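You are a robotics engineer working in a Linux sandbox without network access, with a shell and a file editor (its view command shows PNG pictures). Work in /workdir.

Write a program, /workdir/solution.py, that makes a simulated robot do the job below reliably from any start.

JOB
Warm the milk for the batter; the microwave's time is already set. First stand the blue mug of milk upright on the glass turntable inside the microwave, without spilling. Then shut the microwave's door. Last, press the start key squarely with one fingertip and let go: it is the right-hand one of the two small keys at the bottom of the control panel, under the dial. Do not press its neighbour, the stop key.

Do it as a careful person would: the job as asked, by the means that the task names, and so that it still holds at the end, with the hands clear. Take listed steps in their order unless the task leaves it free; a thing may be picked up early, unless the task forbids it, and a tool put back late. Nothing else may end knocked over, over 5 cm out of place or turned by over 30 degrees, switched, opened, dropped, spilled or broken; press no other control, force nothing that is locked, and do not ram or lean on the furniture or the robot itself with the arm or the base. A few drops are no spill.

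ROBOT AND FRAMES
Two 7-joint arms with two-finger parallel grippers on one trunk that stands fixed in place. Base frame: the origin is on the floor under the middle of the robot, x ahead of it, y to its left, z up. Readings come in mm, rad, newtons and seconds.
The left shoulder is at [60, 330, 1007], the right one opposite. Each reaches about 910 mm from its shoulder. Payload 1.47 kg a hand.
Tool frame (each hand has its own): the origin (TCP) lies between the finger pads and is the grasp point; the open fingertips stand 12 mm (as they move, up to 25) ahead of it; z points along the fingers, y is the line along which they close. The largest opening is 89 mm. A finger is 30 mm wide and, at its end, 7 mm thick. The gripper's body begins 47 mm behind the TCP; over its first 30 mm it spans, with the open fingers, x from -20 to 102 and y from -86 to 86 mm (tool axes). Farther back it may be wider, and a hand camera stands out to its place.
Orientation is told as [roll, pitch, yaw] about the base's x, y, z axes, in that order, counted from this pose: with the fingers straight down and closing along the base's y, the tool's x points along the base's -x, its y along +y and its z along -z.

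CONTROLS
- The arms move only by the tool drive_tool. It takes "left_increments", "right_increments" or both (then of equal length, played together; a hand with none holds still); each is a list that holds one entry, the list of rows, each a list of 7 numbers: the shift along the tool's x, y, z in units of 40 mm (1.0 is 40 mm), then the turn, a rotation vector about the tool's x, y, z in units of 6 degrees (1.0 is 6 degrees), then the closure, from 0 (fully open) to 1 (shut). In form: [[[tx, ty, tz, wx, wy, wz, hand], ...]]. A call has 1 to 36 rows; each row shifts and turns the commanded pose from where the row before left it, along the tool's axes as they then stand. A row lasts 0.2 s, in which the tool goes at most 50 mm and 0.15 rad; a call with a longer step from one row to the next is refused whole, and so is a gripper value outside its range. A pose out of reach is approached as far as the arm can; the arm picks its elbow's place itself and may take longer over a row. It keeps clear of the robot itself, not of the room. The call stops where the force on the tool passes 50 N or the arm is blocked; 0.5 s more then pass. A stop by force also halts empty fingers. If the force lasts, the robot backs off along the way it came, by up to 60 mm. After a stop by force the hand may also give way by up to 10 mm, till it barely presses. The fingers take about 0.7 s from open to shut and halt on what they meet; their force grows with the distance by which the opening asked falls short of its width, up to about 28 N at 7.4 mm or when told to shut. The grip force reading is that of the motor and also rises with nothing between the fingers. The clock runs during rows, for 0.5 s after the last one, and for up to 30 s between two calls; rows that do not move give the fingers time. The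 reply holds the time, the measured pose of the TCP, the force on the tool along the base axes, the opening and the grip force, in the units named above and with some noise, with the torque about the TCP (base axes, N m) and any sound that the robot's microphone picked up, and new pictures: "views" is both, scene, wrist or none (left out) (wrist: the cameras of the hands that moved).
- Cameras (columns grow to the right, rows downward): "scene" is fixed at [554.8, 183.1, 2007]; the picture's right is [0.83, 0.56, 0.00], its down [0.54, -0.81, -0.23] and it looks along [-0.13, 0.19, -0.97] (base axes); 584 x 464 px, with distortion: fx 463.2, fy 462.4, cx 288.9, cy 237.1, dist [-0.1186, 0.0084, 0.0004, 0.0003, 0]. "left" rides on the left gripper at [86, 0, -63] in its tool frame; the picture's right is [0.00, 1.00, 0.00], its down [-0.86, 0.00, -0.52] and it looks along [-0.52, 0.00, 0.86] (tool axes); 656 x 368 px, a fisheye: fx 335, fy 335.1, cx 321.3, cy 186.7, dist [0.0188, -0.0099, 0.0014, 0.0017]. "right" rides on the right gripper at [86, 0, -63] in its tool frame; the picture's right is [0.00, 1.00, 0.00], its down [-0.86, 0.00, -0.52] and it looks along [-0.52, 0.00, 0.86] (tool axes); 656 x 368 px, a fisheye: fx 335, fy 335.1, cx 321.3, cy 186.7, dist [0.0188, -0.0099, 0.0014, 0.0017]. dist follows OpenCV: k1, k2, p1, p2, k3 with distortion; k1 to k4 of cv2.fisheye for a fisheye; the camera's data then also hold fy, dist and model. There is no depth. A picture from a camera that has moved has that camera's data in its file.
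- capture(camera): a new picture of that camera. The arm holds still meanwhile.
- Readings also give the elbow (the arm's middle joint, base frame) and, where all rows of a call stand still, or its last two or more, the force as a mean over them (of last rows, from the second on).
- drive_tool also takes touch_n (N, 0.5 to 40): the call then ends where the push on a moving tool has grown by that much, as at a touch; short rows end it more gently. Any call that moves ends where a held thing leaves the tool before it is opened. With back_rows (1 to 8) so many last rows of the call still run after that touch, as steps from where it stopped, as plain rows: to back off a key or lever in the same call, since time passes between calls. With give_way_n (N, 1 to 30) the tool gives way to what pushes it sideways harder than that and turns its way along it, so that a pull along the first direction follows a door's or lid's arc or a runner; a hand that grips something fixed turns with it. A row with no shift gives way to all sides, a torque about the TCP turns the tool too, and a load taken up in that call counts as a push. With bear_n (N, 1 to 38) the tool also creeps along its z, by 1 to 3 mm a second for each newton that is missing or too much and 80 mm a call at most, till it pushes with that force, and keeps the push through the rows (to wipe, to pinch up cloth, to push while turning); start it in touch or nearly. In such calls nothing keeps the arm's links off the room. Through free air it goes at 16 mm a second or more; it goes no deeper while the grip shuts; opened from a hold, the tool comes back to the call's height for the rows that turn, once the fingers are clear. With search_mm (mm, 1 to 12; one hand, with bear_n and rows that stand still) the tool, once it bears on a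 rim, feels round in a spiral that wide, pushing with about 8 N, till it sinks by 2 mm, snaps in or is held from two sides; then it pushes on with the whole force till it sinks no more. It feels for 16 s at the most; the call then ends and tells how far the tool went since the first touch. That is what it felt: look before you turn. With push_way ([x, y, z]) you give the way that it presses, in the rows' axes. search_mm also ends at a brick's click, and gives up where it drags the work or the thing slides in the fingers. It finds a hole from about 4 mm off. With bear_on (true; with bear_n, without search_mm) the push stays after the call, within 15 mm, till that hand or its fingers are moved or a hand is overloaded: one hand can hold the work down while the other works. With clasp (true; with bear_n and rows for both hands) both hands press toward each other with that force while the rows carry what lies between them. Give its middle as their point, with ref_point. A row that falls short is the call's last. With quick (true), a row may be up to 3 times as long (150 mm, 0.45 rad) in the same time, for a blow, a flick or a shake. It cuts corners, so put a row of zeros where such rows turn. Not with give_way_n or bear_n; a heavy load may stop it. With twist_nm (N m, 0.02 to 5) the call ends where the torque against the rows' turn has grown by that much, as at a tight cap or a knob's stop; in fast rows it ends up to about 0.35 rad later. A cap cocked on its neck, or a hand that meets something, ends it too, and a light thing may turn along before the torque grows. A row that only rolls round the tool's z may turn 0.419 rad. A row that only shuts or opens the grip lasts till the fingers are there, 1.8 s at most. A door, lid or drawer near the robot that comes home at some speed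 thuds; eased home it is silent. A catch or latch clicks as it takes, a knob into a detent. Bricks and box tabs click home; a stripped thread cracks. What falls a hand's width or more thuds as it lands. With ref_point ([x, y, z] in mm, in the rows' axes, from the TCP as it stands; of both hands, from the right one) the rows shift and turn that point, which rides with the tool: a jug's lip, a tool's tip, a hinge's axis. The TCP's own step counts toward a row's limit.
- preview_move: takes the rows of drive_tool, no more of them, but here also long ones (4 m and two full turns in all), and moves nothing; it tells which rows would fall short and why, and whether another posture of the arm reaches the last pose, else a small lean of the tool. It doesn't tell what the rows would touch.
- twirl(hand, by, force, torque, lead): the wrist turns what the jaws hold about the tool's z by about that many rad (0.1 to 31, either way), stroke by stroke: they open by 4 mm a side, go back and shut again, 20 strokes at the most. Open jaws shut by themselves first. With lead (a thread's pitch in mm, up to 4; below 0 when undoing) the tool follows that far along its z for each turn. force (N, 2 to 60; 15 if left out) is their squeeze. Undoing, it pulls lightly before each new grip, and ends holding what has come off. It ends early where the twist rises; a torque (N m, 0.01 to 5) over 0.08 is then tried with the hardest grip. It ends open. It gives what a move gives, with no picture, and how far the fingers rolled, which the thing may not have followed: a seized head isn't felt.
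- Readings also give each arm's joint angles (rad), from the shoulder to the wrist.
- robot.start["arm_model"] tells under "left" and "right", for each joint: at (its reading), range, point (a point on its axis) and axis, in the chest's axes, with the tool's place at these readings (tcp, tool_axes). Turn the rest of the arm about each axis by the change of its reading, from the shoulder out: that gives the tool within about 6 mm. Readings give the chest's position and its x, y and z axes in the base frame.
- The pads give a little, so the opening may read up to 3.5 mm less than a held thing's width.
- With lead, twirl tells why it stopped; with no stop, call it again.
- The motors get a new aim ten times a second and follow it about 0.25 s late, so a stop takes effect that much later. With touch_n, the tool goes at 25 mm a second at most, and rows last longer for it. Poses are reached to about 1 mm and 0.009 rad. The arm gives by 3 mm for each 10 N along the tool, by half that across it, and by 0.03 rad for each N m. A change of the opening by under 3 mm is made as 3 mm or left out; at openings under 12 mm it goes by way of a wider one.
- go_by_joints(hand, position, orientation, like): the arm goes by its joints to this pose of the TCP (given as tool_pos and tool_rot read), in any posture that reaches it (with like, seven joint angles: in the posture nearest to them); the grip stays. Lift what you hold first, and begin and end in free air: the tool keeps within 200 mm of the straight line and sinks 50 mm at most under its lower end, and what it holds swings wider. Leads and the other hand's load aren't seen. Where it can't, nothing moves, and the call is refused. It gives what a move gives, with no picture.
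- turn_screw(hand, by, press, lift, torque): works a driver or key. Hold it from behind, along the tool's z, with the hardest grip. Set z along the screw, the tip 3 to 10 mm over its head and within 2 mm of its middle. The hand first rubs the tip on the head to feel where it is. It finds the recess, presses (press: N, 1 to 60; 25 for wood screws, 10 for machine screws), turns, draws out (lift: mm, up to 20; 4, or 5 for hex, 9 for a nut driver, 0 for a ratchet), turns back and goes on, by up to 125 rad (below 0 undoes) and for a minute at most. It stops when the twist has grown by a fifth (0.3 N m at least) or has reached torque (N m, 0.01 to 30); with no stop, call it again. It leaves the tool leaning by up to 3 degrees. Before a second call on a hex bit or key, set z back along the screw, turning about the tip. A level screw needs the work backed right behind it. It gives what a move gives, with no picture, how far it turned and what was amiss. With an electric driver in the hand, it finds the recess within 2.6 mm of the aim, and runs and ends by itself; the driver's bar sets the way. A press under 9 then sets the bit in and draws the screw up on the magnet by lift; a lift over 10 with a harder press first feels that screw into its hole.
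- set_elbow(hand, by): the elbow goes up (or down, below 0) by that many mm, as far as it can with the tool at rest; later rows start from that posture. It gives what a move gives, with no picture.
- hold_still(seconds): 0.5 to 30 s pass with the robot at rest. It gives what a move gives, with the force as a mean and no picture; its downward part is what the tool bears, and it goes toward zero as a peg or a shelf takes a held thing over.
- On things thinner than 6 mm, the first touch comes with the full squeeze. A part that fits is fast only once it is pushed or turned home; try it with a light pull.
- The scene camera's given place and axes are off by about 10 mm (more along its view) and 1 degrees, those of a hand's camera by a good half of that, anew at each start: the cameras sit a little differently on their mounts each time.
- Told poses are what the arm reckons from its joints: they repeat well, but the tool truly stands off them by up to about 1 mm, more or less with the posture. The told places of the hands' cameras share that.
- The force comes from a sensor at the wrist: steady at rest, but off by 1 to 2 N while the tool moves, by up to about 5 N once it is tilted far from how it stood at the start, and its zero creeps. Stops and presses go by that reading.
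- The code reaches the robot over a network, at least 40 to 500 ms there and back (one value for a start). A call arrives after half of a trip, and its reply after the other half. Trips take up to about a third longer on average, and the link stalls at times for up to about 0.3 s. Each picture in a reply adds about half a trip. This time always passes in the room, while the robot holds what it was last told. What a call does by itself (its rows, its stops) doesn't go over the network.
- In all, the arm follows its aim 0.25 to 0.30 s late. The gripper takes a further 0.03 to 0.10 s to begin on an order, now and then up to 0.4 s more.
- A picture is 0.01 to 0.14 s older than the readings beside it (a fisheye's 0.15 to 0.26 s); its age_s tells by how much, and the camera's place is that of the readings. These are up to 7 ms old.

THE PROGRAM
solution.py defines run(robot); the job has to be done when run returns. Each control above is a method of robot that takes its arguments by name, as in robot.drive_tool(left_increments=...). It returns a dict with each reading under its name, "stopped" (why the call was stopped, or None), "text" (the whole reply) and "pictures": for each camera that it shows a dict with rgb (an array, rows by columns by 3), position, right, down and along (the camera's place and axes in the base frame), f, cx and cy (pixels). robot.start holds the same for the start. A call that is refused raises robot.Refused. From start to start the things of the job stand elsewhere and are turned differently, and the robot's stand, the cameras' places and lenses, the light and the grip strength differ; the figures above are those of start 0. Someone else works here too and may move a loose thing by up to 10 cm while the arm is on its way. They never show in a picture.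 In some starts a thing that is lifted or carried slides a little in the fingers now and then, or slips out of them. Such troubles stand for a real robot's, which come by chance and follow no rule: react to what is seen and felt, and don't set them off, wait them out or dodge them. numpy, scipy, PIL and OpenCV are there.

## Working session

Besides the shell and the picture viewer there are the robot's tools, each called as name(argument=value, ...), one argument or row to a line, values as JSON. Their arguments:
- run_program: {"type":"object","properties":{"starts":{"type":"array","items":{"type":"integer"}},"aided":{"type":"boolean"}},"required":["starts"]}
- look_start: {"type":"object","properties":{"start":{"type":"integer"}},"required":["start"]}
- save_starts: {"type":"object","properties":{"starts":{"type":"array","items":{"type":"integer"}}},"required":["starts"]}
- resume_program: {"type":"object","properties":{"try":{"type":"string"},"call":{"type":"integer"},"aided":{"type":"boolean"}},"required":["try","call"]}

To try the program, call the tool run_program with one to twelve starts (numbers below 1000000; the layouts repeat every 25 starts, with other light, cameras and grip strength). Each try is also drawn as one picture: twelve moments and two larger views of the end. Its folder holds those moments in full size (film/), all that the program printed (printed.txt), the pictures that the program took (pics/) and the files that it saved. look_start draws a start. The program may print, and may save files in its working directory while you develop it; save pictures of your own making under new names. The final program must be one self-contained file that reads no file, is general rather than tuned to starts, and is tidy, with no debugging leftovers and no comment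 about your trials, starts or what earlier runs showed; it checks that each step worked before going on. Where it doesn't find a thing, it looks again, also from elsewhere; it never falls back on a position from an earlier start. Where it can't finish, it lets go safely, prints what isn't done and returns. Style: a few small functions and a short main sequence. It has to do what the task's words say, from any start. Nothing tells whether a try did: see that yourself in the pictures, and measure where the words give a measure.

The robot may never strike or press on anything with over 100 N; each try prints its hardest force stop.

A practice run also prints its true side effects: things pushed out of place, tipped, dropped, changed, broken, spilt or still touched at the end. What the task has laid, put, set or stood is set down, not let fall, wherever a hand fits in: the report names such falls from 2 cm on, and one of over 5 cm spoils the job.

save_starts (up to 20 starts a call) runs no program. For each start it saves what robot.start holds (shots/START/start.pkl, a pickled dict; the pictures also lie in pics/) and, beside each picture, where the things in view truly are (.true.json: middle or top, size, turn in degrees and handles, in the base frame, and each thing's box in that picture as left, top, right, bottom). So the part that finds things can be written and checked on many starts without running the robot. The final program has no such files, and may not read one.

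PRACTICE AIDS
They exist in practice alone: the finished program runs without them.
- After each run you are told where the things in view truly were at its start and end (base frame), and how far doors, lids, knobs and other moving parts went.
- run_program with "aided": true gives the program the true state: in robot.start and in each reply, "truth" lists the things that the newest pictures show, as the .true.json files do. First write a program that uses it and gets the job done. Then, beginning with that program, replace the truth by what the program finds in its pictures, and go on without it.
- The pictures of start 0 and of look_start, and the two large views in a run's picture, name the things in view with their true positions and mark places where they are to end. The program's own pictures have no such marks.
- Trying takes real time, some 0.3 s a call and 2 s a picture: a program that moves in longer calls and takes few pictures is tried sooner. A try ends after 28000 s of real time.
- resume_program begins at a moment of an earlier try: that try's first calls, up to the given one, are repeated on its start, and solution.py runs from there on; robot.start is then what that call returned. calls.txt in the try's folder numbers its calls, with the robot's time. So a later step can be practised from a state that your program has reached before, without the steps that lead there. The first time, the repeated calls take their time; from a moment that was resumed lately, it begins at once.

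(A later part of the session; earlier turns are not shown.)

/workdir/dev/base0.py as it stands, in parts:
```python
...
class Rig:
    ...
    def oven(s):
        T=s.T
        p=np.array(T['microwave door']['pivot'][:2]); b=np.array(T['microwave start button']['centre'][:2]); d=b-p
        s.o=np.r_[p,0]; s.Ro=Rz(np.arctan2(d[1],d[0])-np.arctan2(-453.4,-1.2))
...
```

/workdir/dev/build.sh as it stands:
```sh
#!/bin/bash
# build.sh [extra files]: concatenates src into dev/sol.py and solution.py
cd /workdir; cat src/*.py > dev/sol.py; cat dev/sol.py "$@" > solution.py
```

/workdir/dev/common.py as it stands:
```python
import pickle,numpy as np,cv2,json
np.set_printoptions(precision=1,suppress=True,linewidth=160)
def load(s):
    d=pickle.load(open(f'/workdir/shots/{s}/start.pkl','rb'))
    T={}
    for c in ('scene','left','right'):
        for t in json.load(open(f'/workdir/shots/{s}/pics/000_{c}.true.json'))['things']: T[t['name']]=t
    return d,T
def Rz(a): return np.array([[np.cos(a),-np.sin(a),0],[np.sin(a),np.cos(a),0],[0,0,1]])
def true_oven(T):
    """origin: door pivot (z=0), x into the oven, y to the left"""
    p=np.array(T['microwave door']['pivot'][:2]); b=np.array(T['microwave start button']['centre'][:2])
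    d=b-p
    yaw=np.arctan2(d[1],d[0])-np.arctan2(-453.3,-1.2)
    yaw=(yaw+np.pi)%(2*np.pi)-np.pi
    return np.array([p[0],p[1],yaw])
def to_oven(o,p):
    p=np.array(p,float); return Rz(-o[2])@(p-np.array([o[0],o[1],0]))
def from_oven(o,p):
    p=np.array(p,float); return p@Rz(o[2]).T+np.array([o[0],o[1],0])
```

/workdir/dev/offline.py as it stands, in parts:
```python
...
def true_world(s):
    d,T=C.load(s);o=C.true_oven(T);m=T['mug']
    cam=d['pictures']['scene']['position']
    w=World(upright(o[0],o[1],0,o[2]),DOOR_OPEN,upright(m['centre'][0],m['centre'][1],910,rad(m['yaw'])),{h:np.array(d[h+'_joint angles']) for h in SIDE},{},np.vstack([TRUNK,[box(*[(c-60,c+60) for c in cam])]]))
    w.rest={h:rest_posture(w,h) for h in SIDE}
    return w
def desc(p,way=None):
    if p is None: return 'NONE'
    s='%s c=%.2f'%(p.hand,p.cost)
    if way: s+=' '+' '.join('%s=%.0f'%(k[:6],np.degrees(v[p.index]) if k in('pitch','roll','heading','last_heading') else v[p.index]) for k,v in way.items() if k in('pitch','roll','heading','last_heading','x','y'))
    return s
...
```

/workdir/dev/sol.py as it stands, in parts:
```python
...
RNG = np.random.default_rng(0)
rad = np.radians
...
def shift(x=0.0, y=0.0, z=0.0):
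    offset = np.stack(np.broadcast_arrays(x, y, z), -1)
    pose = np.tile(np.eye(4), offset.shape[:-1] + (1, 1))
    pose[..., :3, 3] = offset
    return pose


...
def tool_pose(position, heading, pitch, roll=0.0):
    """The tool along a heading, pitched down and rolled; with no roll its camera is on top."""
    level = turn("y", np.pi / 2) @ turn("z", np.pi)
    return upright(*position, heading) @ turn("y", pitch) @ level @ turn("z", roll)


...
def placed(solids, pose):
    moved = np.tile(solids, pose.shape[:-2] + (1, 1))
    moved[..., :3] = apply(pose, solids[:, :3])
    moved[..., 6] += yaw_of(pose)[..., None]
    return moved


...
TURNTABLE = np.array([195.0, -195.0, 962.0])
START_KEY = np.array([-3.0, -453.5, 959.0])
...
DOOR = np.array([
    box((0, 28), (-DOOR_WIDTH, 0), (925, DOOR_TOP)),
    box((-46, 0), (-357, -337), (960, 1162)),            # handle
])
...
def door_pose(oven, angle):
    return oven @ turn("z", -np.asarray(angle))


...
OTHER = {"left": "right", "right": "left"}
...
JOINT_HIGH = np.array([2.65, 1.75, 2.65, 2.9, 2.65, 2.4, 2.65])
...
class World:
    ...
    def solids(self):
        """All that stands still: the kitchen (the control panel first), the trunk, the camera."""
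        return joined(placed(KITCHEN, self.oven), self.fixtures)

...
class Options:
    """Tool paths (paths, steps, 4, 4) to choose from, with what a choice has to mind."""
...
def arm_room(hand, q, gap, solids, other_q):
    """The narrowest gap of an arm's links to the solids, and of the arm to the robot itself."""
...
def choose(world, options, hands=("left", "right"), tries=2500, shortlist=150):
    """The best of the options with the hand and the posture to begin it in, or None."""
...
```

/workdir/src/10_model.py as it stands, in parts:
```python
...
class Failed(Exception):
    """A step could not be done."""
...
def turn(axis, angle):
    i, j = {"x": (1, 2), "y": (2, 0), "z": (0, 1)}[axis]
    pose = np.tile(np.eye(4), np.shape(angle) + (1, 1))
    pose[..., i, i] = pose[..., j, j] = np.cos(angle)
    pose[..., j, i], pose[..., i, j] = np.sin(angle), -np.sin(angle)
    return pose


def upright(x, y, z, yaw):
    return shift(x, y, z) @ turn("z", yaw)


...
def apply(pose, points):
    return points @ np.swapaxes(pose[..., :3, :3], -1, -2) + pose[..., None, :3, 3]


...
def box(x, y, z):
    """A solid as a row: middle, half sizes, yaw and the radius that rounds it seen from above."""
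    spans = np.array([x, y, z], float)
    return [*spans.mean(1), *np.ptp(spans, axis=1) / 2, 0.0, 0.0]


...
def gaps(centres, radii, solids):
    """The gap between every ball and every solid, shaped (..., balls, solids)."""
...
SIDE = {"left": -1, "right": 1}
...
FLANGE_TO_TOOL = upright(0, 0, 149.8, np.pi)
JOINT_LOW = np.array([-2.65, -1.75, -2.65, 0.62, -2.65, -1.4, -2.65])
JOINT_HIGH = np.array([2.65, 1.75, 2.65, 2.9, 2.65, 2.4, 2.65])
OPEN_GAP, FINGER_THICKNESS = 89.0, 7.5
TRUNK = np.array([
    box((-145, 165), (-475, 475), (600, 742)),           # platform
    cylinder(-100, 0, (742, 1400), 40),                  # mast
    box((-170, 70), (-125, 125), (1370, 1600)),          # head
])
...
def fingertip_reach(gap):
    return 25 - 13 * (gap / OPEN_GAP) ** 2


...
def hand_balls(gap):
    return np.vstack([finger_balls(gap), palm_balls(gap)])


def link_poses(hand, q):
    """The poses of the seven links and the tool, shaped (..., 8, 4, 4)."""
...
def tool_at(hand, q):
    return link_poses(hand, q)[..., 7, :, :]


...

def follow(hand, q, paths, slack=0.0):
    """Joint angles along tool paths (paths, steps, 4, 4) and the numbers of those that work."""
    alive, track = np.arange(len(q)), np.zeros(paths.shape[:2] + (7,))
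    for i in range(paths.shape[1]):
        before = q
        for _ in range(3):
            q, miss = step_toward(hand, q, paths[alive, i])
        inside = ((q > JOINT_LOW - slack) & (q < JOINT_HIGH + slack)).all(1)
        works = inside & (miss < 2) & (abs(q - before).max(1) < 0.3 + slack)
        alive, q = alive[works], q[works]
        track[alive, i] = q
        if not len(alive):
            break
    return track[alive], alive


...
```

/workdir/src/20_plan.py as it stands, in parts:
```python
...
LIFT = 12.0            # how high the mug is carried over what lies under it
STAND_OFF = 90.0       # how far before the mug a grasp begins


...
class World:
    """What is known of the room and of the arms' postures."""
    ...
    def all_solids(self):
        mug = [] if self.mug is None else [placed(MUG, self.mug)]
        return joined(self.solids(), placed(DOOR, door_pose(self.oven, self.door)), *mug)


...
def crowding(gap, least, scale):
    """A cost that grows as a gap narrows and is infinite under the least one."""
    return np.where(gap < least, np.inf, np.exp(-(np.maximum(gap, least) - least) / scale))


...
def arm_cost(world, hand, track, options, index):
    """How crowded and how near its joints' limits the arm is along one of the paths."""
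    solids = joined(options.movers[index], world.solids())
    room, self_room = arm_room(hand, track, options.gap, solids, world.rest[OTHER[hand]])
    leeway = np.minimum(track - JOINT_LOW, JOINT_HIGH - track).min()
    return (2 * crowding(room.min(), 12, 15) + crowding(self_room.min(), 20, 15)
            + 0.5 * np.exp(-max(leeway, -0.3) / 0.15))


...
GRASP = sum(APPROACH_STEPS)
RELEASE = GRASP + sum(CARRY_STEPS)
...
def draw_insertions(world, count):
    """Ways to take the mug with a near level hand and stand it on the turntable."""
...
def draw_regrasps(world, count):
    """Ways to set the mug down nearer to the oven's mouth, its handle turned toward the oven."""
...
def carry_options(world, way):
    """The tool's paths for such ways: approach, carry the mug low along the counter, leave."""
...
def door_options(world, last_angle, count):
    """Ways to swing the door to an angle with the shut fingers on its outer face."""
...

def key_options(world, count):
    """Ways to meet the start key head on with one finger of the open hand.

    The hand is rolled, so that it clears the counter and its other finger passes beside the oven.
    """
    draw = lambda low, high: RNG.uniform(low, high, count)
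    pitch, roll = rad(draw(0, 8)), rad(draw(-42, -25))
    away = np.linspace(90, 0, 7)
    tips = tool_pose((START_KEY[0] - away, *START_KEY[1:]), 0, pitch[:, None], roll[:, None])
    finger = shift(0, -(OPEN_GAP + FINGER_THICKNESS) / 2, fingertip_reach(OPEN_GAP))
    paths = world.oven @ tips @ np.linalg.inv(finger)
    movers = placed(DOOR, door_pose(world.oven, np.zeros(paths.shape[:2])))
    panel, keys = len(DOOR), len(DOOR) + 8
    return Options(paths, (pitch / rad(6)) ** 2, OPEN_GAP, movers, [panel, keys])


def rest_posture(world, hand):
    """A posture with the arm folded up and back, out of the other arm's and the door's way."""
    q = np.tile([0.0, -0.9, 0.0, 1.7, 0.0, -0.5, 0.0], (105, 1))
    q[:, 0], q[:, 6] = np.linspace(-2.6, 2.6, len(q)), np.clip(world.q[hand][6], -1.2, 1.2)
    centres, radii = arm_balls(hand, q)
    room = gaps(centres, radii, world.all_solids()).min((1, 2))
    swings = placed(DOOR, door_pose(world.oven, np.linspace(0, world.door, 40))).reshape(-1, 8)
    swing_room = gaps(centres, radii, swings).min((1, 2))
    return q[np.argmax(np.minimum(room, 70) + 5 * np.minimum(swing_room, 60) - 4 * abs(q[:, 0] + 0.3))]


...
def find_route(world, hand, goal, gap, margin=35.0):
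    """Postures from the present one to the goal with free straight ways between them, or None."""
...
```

```bash
cd /workdir/dev; cat > t7.py <<'E'
from offline import *
import sol
for s in (15,1,14,16,6):
    w=true_world(s);w.q=dict(w.rest);w.mug=w.oven@shift(*TURNTABLE);w.door=0
    out=[]
    for back,pm,hm,q4 in((30,3,0,2.9),(30,3,0,3.05),(30,10,0,2.9),(30,10,10,2.9),(30,15,15,2.9),(60,15,15,2.9)):
        sol.JOINT_HIGH[3]=q4
        n=100;draw=lambda a,b:RNG.uniform(a,b,n)
        pitch,roll,hd=rad(draw(0,pm)),rad(draw(-50,-15)),rad(draw(-hm,hm))
        away=np.linspace(back,0,4)
        tips=tool_pose((START_KEY[0]-away,*START_KEY[1:]),hd[:,None],pitch[:,None],roll[:,None])
        paths=w.oven@tips@np.linalg.inv(shift(0,-48.25,12))
        mv=placed(DOOR,door_pose(w.oven,np.zeros(paths.shape[:2])))
        p=choose(w,Options(paths,(pitch/rad(10))**2+(hd/rad(10))**2,89,mv,[2,10]))
        print(s,(back,pm,hm,q4),desc(p),p and (np.degrees([pitch[p.index],hd[p.index],roll[p.index]]).round(),p.start.round(2).tolist(),np.round(arm_room(p.hand,p.start,89,w.solids(),w.rest[OTHER[p.hand]]))))
E
OMP_NUM_THREADS=1 python3 t7.py
```

```text
15 (30, 3, 0, 2.9) NONE None
15 (30, 3, 0, 3.05) NONE None
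15 (30, 10, 0, 2.9) NONE None
15 (30, 10, 10, 2.9) right c=2.78 (array([ 10.,  -8., -32.]), [-1.47, -1.64, 1.69, 2.87, 2.61, 0.34, -1.48], array([50., 49.]))
15 (30, 15, 15, 2.9) right c=2.59 (array([  6., -10., -42.]), [1.68, 1.68, -1.41, 2.83, 2.63, 0.25, -1.61], array([50., 63.]))
15 (60, 15, 15, 2.9) right c=3.52 (array([  5., -14., -44.]), [-1.35, -1.54, 1.74, 2.83, 2.6, 0.02, -1.66], array([50., 43.]))
1 (30, 3, 0, 2.9) NONE None
1 (30, 3, 0, 3.05) NONE None
1 (30, 10, 0, 2.9) NONE None
1 (30, 10, 10, 2.9) NONE None
1 (30, 15, 15, 2.9) right c=3.27 (array([ 12.,  -9., -48.]), [-1.02, -0.68, 0.32, 2.89, -2.58, 0.47, 2.06], array([50., 63.]))
1 (60, 15, 15, 2.9) NONE None
14 (30, 3, 0, 2.9) NONE None
14 (30, 3, 0, 3.05) NONE None
14 (30, 10, 0, 2.9) NONE None
14 (30, 10, 10, 2.9) NONE None
14 (30, 15, 15, 2.9) right c=3.37 (array([ 11., -11., -43.]), [-0.93, -0.62, 0.22, 2.89, -2.56, 0.55, 2.07], array([50., 63.]))
14 (60, 15, 15, 2.9) NONE None
16 (30, 3, 0, 2.9) NONE None
16 (30, 3, 0, 3.05) right c=1.20 (array([  2.,   0., -26.]), [0.69, -1.7, -1.64, 2.94, -0.05, -1.4, -2.15], array([50., 63.]))
16 (30, 10, 0, 2.9) NONE None
16 (30, 10, 10, 2.9) right c=1.57 (array([  4.,   7., -42.]), [-2.07, 0.4, 0.88, 2.89, -0.41, -1.39, -1.01], array([50., 63.]))
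16 (30, 15, 15, 2.9) right c=1.72 (array([  2.,   8., -45.]), [0.84, -0.62, -2.04, 2.9, -0.44, -1.34, -1.3], array([50., 63.]))
16 (60, 15, 15, 2.9) right c=2.77 (array([  1.,  10., -20.]), [-0.1, -1.0, -1.33, 2.85, 2.57, 0.53, 2.27], array([50., 64.]))
6 (30, 3, 0, 2.9) right c=0.98 (array([  0.,   0., -43.]), [0.65, 1.01, -1.3, 2.9, 0.23, -1.4, 0.2], array([50., 68.]))
6 (30, 3, 0, 3.05) right c=0.80 (array([  1.,   0., -47.]), [0.76, 1.4, -1.48, 2.92, 0.08, -1.32, 0.56], array([50., 65.]))
6 (30, 10, 0, 2.9) right c=1.04 (array([  3.,   0., -50.]), [0.47, 0.49, -1.06, 2.89, 0.25, -1.39, -0.46], array([50., 66.]))
6 (30, 10, 10, 2.9) right c=1.14 (array([  2.,  -4., -32.]), [0.52, 0.64, -1.05, 2.89, 0.39, -1.39, -0.03], array([50., 69.]))
6 (30, 15, 15, 2.9) right c=1.09 (array([  2.,  -4., -39.]), [0.53, 0.61, -1.04, 2.88, 0.41, -1.38, -0.18], array([50., 68.]))
6 (60, 15, 15, 2.9) right c=2.35 (array([  6., -11., -39.]), [-1.27, -0.68, 0.84, 2.86, -2.44, 0.58, 2.42], array([50., 64.]))
```

```bash
cd /workdir/src; python3 - <<'E'
s=open('10_model.py').read()
s=s.replace('''JOINT_LOW = np.array([-2.65, -1.75, -2.65, 0.62, -2.65, -1.4, -2.65])
JOINT_HIGH = np.array([2.65, 1.75, 2.65, 2.9, 2.65, 2.4, 2.65])''','''JOINT_LOW = np.array([-2.85, -1.85, -2.85, 0.6, -2.85, -1.57, -2.85])
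JOINT_HIGH = np.array([2.85, 1.85, 2.85, 3.07, 2.85, 2.5, 2.85])''')
s=s.replace("def follow(hand, q, paths, slack=0.0):","def follow(hand, q, paths):").replace("(q > JOINT_LOW - slack) & (q < JOINT_HIGH + slack)","(q > JOINT_LOW) & (q < JOINT_HIGH)").replace("< 0.3 + slack)","< 0.3)")
open('10_model.py','w').write(s)
s=open('20_plan.py').read()
s=s.replace("+ 0.5 * np.exp(-max(leeway, -0.3) / 0.15))","+ 2 * np.exp(-leeway / 0.13))")
a=s.index('def key_options');b=s.index('def rest_posture')
s=s[:a]+'''def key_options(world, count):
    """Ways to meet the start key head on with one finger of the open hand.

    The hand is rolled, so that it clears the counter and its other finger passes beside the oven.
    """
    draw = lambda low, high: RNG.uniform(low, high, count)
    leaning = draw(0, 1)
    heading, pitch = rad(draw(-14, 14)) * leaning, rad(draw(0, 16)) * leaning
    turned = tool_pose((0, 0, 0), heading, pitch, rad(draw(-50, -22)))
    tip = np.array([(x, -y - OPEN_GAP / 2, fingertip_reach(OPEN_GAP))
                    for x in (-11, 11) for y in (1, FINGER_THICKNESS - 1)])
    corners = apply(turned, tip)
    weights = np.exp(corners[..., :1] - corners[..., :1].max(1, keepdims=True))
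    contact = (corners * weights).sum(1) / weights.sum(1)
    contact[:, 0] = corners[..., 0].max(1)
    paths = (world.oven @ shift(-np.linspace(KEY_STAND_OFF, 0, 4))
             @ (shift(*(START_KEY - contact).T) @ turned)[:, None])
    movers = placed(DOOR, door_pose(world.oven, np.zeros(paths.shape[:2])))
    panel, keys = len(DOOR), len(DOOR) + 8
    return Options(paths, (heading ** 2 + pitch ** 2) / rad(7) ** 2, OPEN_GAP, movers, [panel, keys])


'''+s[b:]
s=s.replace("STAND_OFF = 90.0       # how far before the mug a grasp begins","STAND_OFF = 90.0       # how far before the mug a grasp begins\nKEY_STAND_OFF = 25.0")
open('20_plan.py','w').write(s)
E
../dev/build.sh; cd ../dev; cat > t7.py <<'E'
from offline import *
for s in (15,1,14,16,6,5,8,20,12,22,0):
    w=true_world(s);w.q=dict(w.rest);w.mug=w.oven@shift(*TURNTABLE);w.door=0
    o=key_options(w,300);p=choose(w,o)
    print(s,desc(p),p and (np.degrees(np.arccos((np.linalg.inv(w.oven)@p.path[0])[0,2])).round(),p.start.round(2).tolist(),np.round(arm_room(p.hand,p.start,89,w.solids(),w.rest[OTHER[p.hand]])),len(find_route(w,p.hand,p.start,89))))
E
OMP_NUM_THREADS=1 python3 t7.py
```

```text
15 right c=1.75 (np.float64(1.0), [-0.93, -0.67, 0.55, 3.0, -2.74, 0.77, 2.32], array([50., 64.]), 4)
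1 right c=2.20 (np.float64(1.0), [0.6, 1.5, -1.48, 3.05, 0.08, -1.54, 0.71], array([50., 61.]), 6)
14 right c=2.24 (np.float64(4.0), [0.55, 1.34, -1.45, 3.02, 0.05, -1.52, 0.72], array([50., 62.]), 4)
16 right c=1.23 (np.float64(0.0), [0.74, -1.65, -1.62, 2.93, -0.05, -1.42, -2.4], array([50., 64.]), 3)
6 right c=0.97 (np.float64(1.0), [0.65, 1.01, -1.3, 2.88, 0.22, -1.38, 0.21], array([50., 68.]), 3)
5 right c=0.90 (np.float64(1.0), [0.73, 0.94, -1.22, 2.86, 0.32, -1.35, 0.25], array([50., 68.]), 4)
8 right c=1.17 (np.float64(3.0), [0.61, 1.35, -1.46, 2.88, 0.06, -1.39, 0.54], array([50., 65.]), 4)
20 right c=0.94 (np.float64(1.0), [-2.48, -1.22, 1.72, 2.84, 0.11, -1.34, 0.33], array([50., 58.]), 4)
12 right c=0.52 (np.float64(0.0), [-1.65, -0.88, 2.11, 2.57, 1.29, -0.87, -0.55], array([50., 65.]), 5)
22 right c=0.65 (np.float64(1.0), [-1.02, -0.59, 2.3, 2.68, 1.42, -1.12, -0.81], array([50., 64.]), 5)
0 left c=0.49 (np.float64(1.0), [0.93, 0.98, -0.83, 1.91, 1.48, -0.84, 0.51], array([50., 66.]), 3)
```

```bash
cd /workdir/src; python3 - <<'E'
s=open('20_plan.py').read()
s=s.replace('''def rest_posture''','''def view_options(world, target, distance, elevation, count, heading=0.0):
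    """Poses from which a hand's camera sees a point of the oven's frame, near the view asked for."""
    off = RNG.normal(0, 1, (3, count))
    distance = distance * np.exp(0.17 * off[0])
    heading, elevation = heading + rad(22) * off[1], elevation + rad(10) * off[2]
    eye = tool_pose(target, heading, elevation) @ shift(z=-distance) @ turn("y", rad(-6))
    paths = (world.oven @ eye @ np.linalg.inv(CAMERA_MOUNT))[:, None]
    rows = hand_balls(OPEN_GAP)
    room = gaps(apply(paths[:, 0], rows[:, :3]), rows[:, 3], world.all_solids()).min((1, 2))
    sight = apply(world.oven @ eye, np.linspace((0, 0, 0), (0, 0, 0.8), 20) * distance[:, None, None])
    sight_room = gaps(sight, np.zeros(20), world.all_solids()).min((1, 2))
    costs = (off ** 2).sum(0) / 3 + crowding(room, 45, 20) + crowding(sight_room, 15, 30)
    movers = world.all_solids()[len(world.solids()):]
    return Options(paths, costs, OPEN_GAP, np.tile(movers, (count, 1, 1, 1)), [])


def rest_posture''')
open('20_plan.py','w').write(s)
s=open('10_model.py').read()
s=s.replace('JOINT_LOW = ','CAMERA_MOUNT = shift(86, 0, -63) @ turn("y", rad(-31.2))      # looks along its z, x is up\nJOINT_LOW = ',1)
open('10_model.py','w').write(s)
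E
cat > 40_rig.py <<'E'


# ---------------------------------------------------------------- moving

FINGERS_DOWN = np.diag([-1.0, 1.0, -1.0])


def rows_along(poses, step, closure):
    """Lists of drive_tool rows through the poses; each list starts and ends gently."""
    moves = np.linalg.inv(poses[:-1]) @ poses[1:]
    twists = Rotation.from_matrix(moves[:, :3, :3]).as_rotvec()
    lengths = np.maximum(np.linalg.norm(moves[:, :3, 3], axis=1), 180 * np.linalg.norm(twists, axis=1))
    marks = np.r_[0, np.cumsum(lengths + 1e-6)]
    calls = int(np.ceil(marks[-1] / step / 32))
    count = int(np.ceil(marks[-1] / step / calls)) + 4
    speeds = np.minimum(np.minimum(np.arange(count), np.arange(count)[::-1]) + 1, 3)
    shares = np.r_[0, np.cumsum(speeds)] / speeds.sum()
    for call in range(calls):
        at = np.interp((call + shares) / calls * marks[-1], marks, np.arange(len(marks)))
        leg = np.minimum(at.astype(int), len(moves) - 1)
        part = (at - leg)[:, None]
        between = shift(*(moves[leg, :3, 3] * part).T)
        between[:, :3, :3] = Rotation.from_rotvec(twists[leg] * part).as_matrix()
        stops = poses[leg] @ between
        hops = np.linalg.inv(stops[:-1]) @ stops[1:]
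        turns = Rotation.from_matrix(hops[:, :3, :3]).as_rotvec(degrees=True)
        yield np.c_[hops[:, :3, 3] / 40, turns / 6, np.full(count, closure)].tolist()


class Rig:
    """The robot with its latest readings."""

    def __init__(self, robot):
        self.robot, self.reading = robot, robot.start
        self.closure = {hand: 0.0 for hand in SIDE}
        self.q = {hand: np.array(robot.start[f"{hand}_joint angles"]) for hand in SIDE}

    def note(self, reply):
        self.reading = reply
        self.q.update({hand: np.array(reply[f"{hand}_joint angles"]) for hand in SIDE})
        return reply

    def pose(self, hand):
        pose = shift(*self.reading[f"{hand}_tool_pos"])
        pose[:3, :3] = Rotation.from_euler("xyz", self.reading[f"{hand}_tool_rot"]).as_matrix() @ FINGERS_DOWN
        return pose

    def gap(self, hand):
        return self.reading[f"{hand}_finger_gap"]

    def picture(self, camera):
        return self.robot.capture(camera=camera)["pictures"][camera]

    def drive(self, hand, poses, step=14.0, **options):
        """Move the tool through the poses at so many mm a row; tell why it stopped early, or None."""
        poses = np.concatenate([self.pose(hand)[None], np.reshape(poses, (-1, 4, 4))])
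        for rows in rows_along(poses, step, self.closure[hand]):
            reply = self.note(self.robot.drive_tool(**{f"{hand}_increments": [rows]}, **options))
            if reply["stopped"]:
                return reply["stopped"]
        return None

    def grip(self, hand, closure):
        if closure != self.closure[hand]:
            self.closure[hand] = closure
            self.note(self.robot.drive_tool(**{f"{hand}_increments": [[[0.0] * 6 + [closure]] * 4]}))

    def hop(self, hand, q):
        """Go by the joints to a posture nearby; tell whether the arm took it."""
        pose = tool_at(hand, q)
        angles = Rotation.from_matrix(pose[:3, :3] @ FINGERS_DOWN).as_euler("xyz")
        try:
            reply = self.note(self.robot.go_by_joints(hand=hand, position=pose[:3, 3].tolist(),
                                                      orientation=angles.tolist(), like=q.tolist()))
        except self.robot.Refused:
            return False
        if reply["stopped"]:
            raise Failed(f"the {hand} arm met something ({reply['stopped']})")
        elbows = link_poses(hand, np.array([q, self.q[hand]]))[:, 3:6, :3, 3]
        return np.linalg.norm(elbows[0] - elbows[1], axis=1).max() < 45 and abs(q - self.q[hand]).max() < 1

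    def travel(self, world, hand, goal):
        """Take an empty hand through free air to a posture; tell whether it got there."""
        for _ in range(4):
            route = find_route(world, hand, goal, self.gap(hand))
            if route is None:
                return False
            hops = [q for a, b in zip(route, route[1:])
                    for q in np.linspace(a, b, int(abs(b - a).max() / 0.6) + 2)[1:]]
            if all(self.hop(hand, q) for q in hops):
                return True
        return False

    def rest(self, world, hand):
        if np.linalg.norm(self.pose(hand)[:3, 3] - tool_at(hand, world.rest[hand])[:3, 3]) > 30:
            if not self.travel(world, hand, world.rest[hand]):
                raise Failed(f"the {hand} arm found no way to its rest")

    def begin(self, world, plan, closure=0.0):
        """Rest the other arm and bring the plan's hand to its first pose."""
        self.rest(world, OTHER[plan.hand])
        self.grip(plan.hand, closure)
        return self.travel(world, plan.hand, plan.start)
E
cat > ../dev/aided1.py <<'E'


import pickle, time
np.set_printoptions(precision=2,suppress=True,linewidth=170)
LOG=[]
class Spy:
    def __init__(s,r): s.r=r; s.start=r.start; s.Refused=r.Refused; s.truth={}; s.tag=''; s.take(r.start); LOG.append(('start','',{},r.start))
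    def take(s,rep):
        for t in rep.get('truth',[]): s.truth[t['name']]=t
    def __getattr__(s,n):
        def f(**k):
            try: rep=getattr(s.r,n)(**k)
            except s.Refused as e: print('REFUSED',n,e); raise
            s.take(rep); LOG.append((n,s.tag,k,rep))
            if 't' in rep and n!='capture':
                h=k.get('hand') or ('left' if 'left_increments' in k else 'right')
                extra=[l for l in rep['text'].split('\n') if not l.startswith(('left_','right_','chest','t:','right joints allow','left joints allow'))]
                d=np.array(rep[h+'_joint angles'])-k['like'] if n=='go_by_joints' else None
                if d is None or abs(d).max()>.15 or extra: print(' ',len(LOG)-1,n[:5],h[0],'t',rep['t'],rep[h+'_tool_pos'],'F',rep[h+'_contact_force'],'gap',rep[h+'_finger_gap'],'' if d is None else d,extra)
            return rep
        return f
def true_state(spy,world):
    m=spy.truth['mug']; world.mug=upright(m['centre'][0],m['centre'][1],m['foot_top_z'][0],rad(m['yaw'])); world.door=rad(spy.truth['microwave door']['now'])
def look(rig,world,tag,target,dist,el,hands=('left','right'),heading=0):
    p=choose(world,view_options(world,target,dist,rad(el),200,heading),hands,tries=800,shortlist=30)
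    print('look',tag,p and (p.hand,round(p.cost,2)))
    if p and rig.begin(world,p):
        rig.robot.tag=tag; rig.picture(p.hand); true_state(rig.robot,world); return p.hand
def run(robot):
    spy=Spy(robot); rig=Rig(spy); T=spy.truth
    p=np.array(T['microwave door']['pivot'][:2]); d=np.array(T['microwave start button']['centre'][:2])-p
    cam=robot.start['pictures']['scene']['position']
    w=World(upright(*p,0,np.arctan2(d[1],d[0])-np.arctan2(-453.4,-1.2)),0,None,rig.q,{},np.vstack([TRUNK,[box(*[(c-60,c+60) for c in cam])]]))
    true_state(spy,w); w.rest={h:rest_posture(w,h) for h in SIDE}
    def snap(tag,c): spy.tag=tag; rig.picture(c); true_state(spy,w)
    try:
        for h in SIDE: rig.rest(w,h)
        snap('rest','scene')
        look(rig,w,'survey',(15,-260,1040),450,30)
        for k in range(5):
            m=np.linalg.inv(w.oven)@w.mug
            look(rig,w,'mugtop',m[:3,3]+[0,0,60],260,58)
            way=draw_insertions(w,500); p=len(way['x']) and choose(w,carry_options(w,way)); inside=bool(p)
            if not p or p.cost>3.5:
                way=draw_regrasps(w,1000); p=choose(w,carry_options(w,way)); inside=False
            h=p.hand; print('carry',inside,h,round(p.cost,2),{k:round(float(v[p.index]),2) for k,v in way.items()})
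            old=w.mug
            if not rig.begin(w,p): print('no way'); continue
            snap('pregrasp',h)
            if np.linalg.norm(old[:3,3]-w.mug[:3,3])>2: print('MUG MOVED',w.mug[:3,3]-old[:3,3]); continue
            tr,al=follow(h,rig.q[h][None],p.path[None]); print('alive',al)
            rig.drive(h,p.path[:GRASP+1],touch_n=8); rig.grip(h,1.); snap('held',h)
            if abs(rig.gap(h)-76)>5: print('MISSED'); return
            rig.drive(h,p.path[GRASP+1],4); snap('lifted',h)
            rig.drive(h,p.path[GRASP+2:GRASP+18]); snap('front',h)
            rig.drive(h,p.path[GRASP+18:RELEASE]); snap('hover',h)
            if len(al): print('posture err',rig.q[h]-tr[0,RELEASE-1])
            rig.drive(h,shift(z=-8)@p.path[RELEASE],1.2,touch_n=3)
            rig.grip(h,0.); rig.drive(h,p.path[RELEASE+1:]); snap('left',h); snap('left','scene')
            print('mug',spy.truth['mug'])
            if inside: break
        look(rig,w,'inside',TURNTABLE+[0,0,45],400,20,(h,))
        for last in (rad(45),0):
            p=choose(w,door_options(w,last,500))
            if p is None: print('no door plan'); return
            h=p.hand; print('door',h,p.cost,rig.begin(w,p,1.))
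            s=rig.drive(h,p.path[:-2],touch_n=12)
            if last==0:
                rig.drive(h,w.oven@shift(14)@np.linalg.inv(w.oven)@p.path[-3],1.2,touch_n=30)
            rig.drive(h,p.path[-1]); snap('door','scene'); snap('door',h); print('door',spy.truth['microwave door']['now'])
        rig.grip(h,0.)
        look(rig,w,'shut',(0,-330,1060),380,25)
        p=choose(w,key_options(w,300)); h=p.hand; print('key',h,p.cost,rig.begin(w,p))
        print(rig.q[h]-p.start); snap('prekey',h)
        rig.drive(h,w.oven@shift(-4)@np.linalg.inv(w.oven)@p.path[-1],4)
        rig.drive(h,w.oven@shift(8)@np.linalg.inv(w.oven)@p.path[-1],.6,touch_n=7); snap('key',h)
        rig.drive(h,p.path[0],6); print(rig.q[h]-p.start); snap('postkey',h)
        look(rig,w,'running',(0,-330,1060),380,25,(h,)); snap('running','scene')
        rig.rest(w,h)
    finally:
        pickle.dump(LOG,open('log.pkl','wb'))
E
../dev/build.sh dev/aided1.py
```

```text
(no output)
```

run_program(
  starts=[0],
  aided=true,
)

```text
start 0: the program ran to its end; ended at 244 s after 101 calls; force stops 0; side effects: none; picture: runs/006_start0/film.png
truly, at the start (base frame, mm): mug middle [802.0, 262.0, 957.0], turned -21.0 degrees; microwave plate top [609.0, 787.0, 962.0], turned -43.0 degrees; microwave door middle [194.0, 652.0, 1061.0], turned to 100.0 degrees (shut 0.0, open 100.0); microwave start button middle [665.0, 467.0, 959.0], slid to -0.0 (shut 0.0, open 2.0); microwave stop button middle [633.0, 497.0, 959.0], slid to -0.0 (shut 0.0, open 2.0); microwave time dial middle [643.0, 475.0, 1067.0], turned to 30.0 degrees (shut 0.0, open 330.0)
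truly, at the end (base frame, mm): mug middle [598.0, 800.0, 1009.0], turned 146.0 degrees; microwave door middle [481.0, 660.0, 1061.0], turned to -0.0 degrees (shut 0.0, open 100.0); microwave start button middle [665.0, 467.0, 959.0], slid to -0.0 (shut 0.0, open 2.0); microwave stop button middle [633.0, 497.0, 959.0], slid to -0.0 (shut 0.0, open 2.0)
truly, parts that move: microwave door turns from 0 (shut) to 100 (open) degrees: 100 at the start, -0 to 100 on the way, -0 at the end; microwave start button slides from 0 (shut) to 2 (open) mm: -0 at the start, -0 to 2 on the way, -0 at the end; microwave stop button slides from 0 (shut) to 2 (open) mm: -0 at the start, -0 to -0 on the way, -0 at the end; microwave time dial turns from 0 (shut) to 330 (open) degrees: 30 at the start, 30 to 30 on the way, 30 at the end; stand mixer beater turns from 0 (shut) to 180 (open) degrees: -0 at the start, -0 to -0 on the way, -0 at the end; stand mixer head turns from 0 (shut) to 50 (open) degrees: -0 at the start, -0 to -0 on the way, -0 at the end; top kitchen unit drawer slides from 0 (shut) to 475 (open) mm: 0 at the start, 0 to 0 on the way, 0 at the end; second kitchen unit drawer slides from 0 (shut) to 475 (open) mm: 0 at the start, 0 to 0 on the way, 0 at the end
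.4  []
  34 drive l t 77.8 [428.8, 562.4, 975.6] F [0.7, 0.0, -5.2] gap 78.4  []
  36 drive l t 85.8 [607.0, 780.3, 1028.3] F [0.4, -0.1, -5.1] gap 78.4  []
posture err [-0.02 -0.01  0.03  0.    0.03 -0.01 -0.04]
  38 drive l t 90.0 [608.4, 780.6, 1019.2] F [0.3, -0.2, -3.6] gap 78.4  ["stopped in row 14 (left hand): the force on the tool changed by as much as was asked; the commanded pose now lies on the row's line, as far along as the tool got"]
  39 drive l t 92.0 [607.9, 780.4, 1019.1] F [0.5, 0.0, -0.9] gap 88.8  []
  40 drive l t 98.3 [411.4, 538.9, 1050.6] F [0.5, 0.2, -1.1] gap 88.8  []
mug {'name': 'mug', 'centre': [627.0, 787.0, 1009.0], 'size': [116.0, 78.0, 95.0], 'yaw': 17.0, 'tilt': 0, 'foot_top_z': [962.0, 1057.0], 'handles': [[678.0, 802.0, 1017.0]]}
look inside ('left', np.float64(1.0))
  45 drive l t 107.0 [424.8, 520.9, 1113.7] F [0.4, 0.0, -1.2] gap 0.0  []
door left 0.6792240887495514 True
  53 drive l t 135.5 [329.2, 473.4, 1200.2] F [0.1, 0.3, -0.4] gap 0.0  []
  54 drive l t 138.3 [272.0, 470.5, 1199.6] F [0.3, 0.3, -0.3] gap 0.0  []
door 44.7
door left 0.433143112092417 True
  62 drive l t 162.1 [521.9, 550.4, 1173.4] F [-5.5, -3.4, -1.3] gap 0.0  ["stopped in row 25 (left hand): the force on the tool changed by as much as was asked; the commanded pose now lies on the row's line, as far along as the tool got"]
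  63 drive l t 167.5 [530.4, 558.4, 1173.6] F [-3.5, -2.5, -0.4] gap 0.0  ['heard: click', "stopped in row 23 (left hand): the force on the tool changed by as much as was asked; the commanded pose now lies on the row's line, as far along as the tool got"]
  64 drive l t 170.2 [494.2, 518.8, 1172.0] F [0.5, 0.3, -1.0] gap 0.0  []
door -0.0
  67 drive l t 173.6 [494.2, 519.0, 1172.2] F [0.4, 0.2, -0.9] gap 88.8  []
look shut ('right', np.float64(0.81))
  78 go_by r t 198.9 [55.9, -327.5, 1782.6] F [-0.3, -0.8, -2.6] gap 88.8 [ 0.31  0.03  0.14 -0.04  0.43 -0.05 -0.73] []
key left 0.4723041595116878 True
[-0.01 -0.01  0.01  0.   -0.01 -0.01  0.  ]
  86 drive l t 214.9 [680.1, 428.0, 990.2] F [0.3, 0.2, -1.2] gap 88.8  []
  87 drive l t 220.3 [685.1, 433.4, 990.1] F [-1.8, -1.4, -0.1] gap 89.2  ['heard: click', "stopped in row 23 (left hand): the force on the tool changed by as much as was asked; the commanded pose now lies on the row's line, as far along as the tool got"]
  89 drive l t 223.6 [666.5, 414.0, 990.8] F [0.5, 0.3, -1.1] gap 88.8  []
[-0.01 -0.01  0.01  0.01 -0.03 -0.01  0.01]
look running ('left', np.float64(0.92))
```

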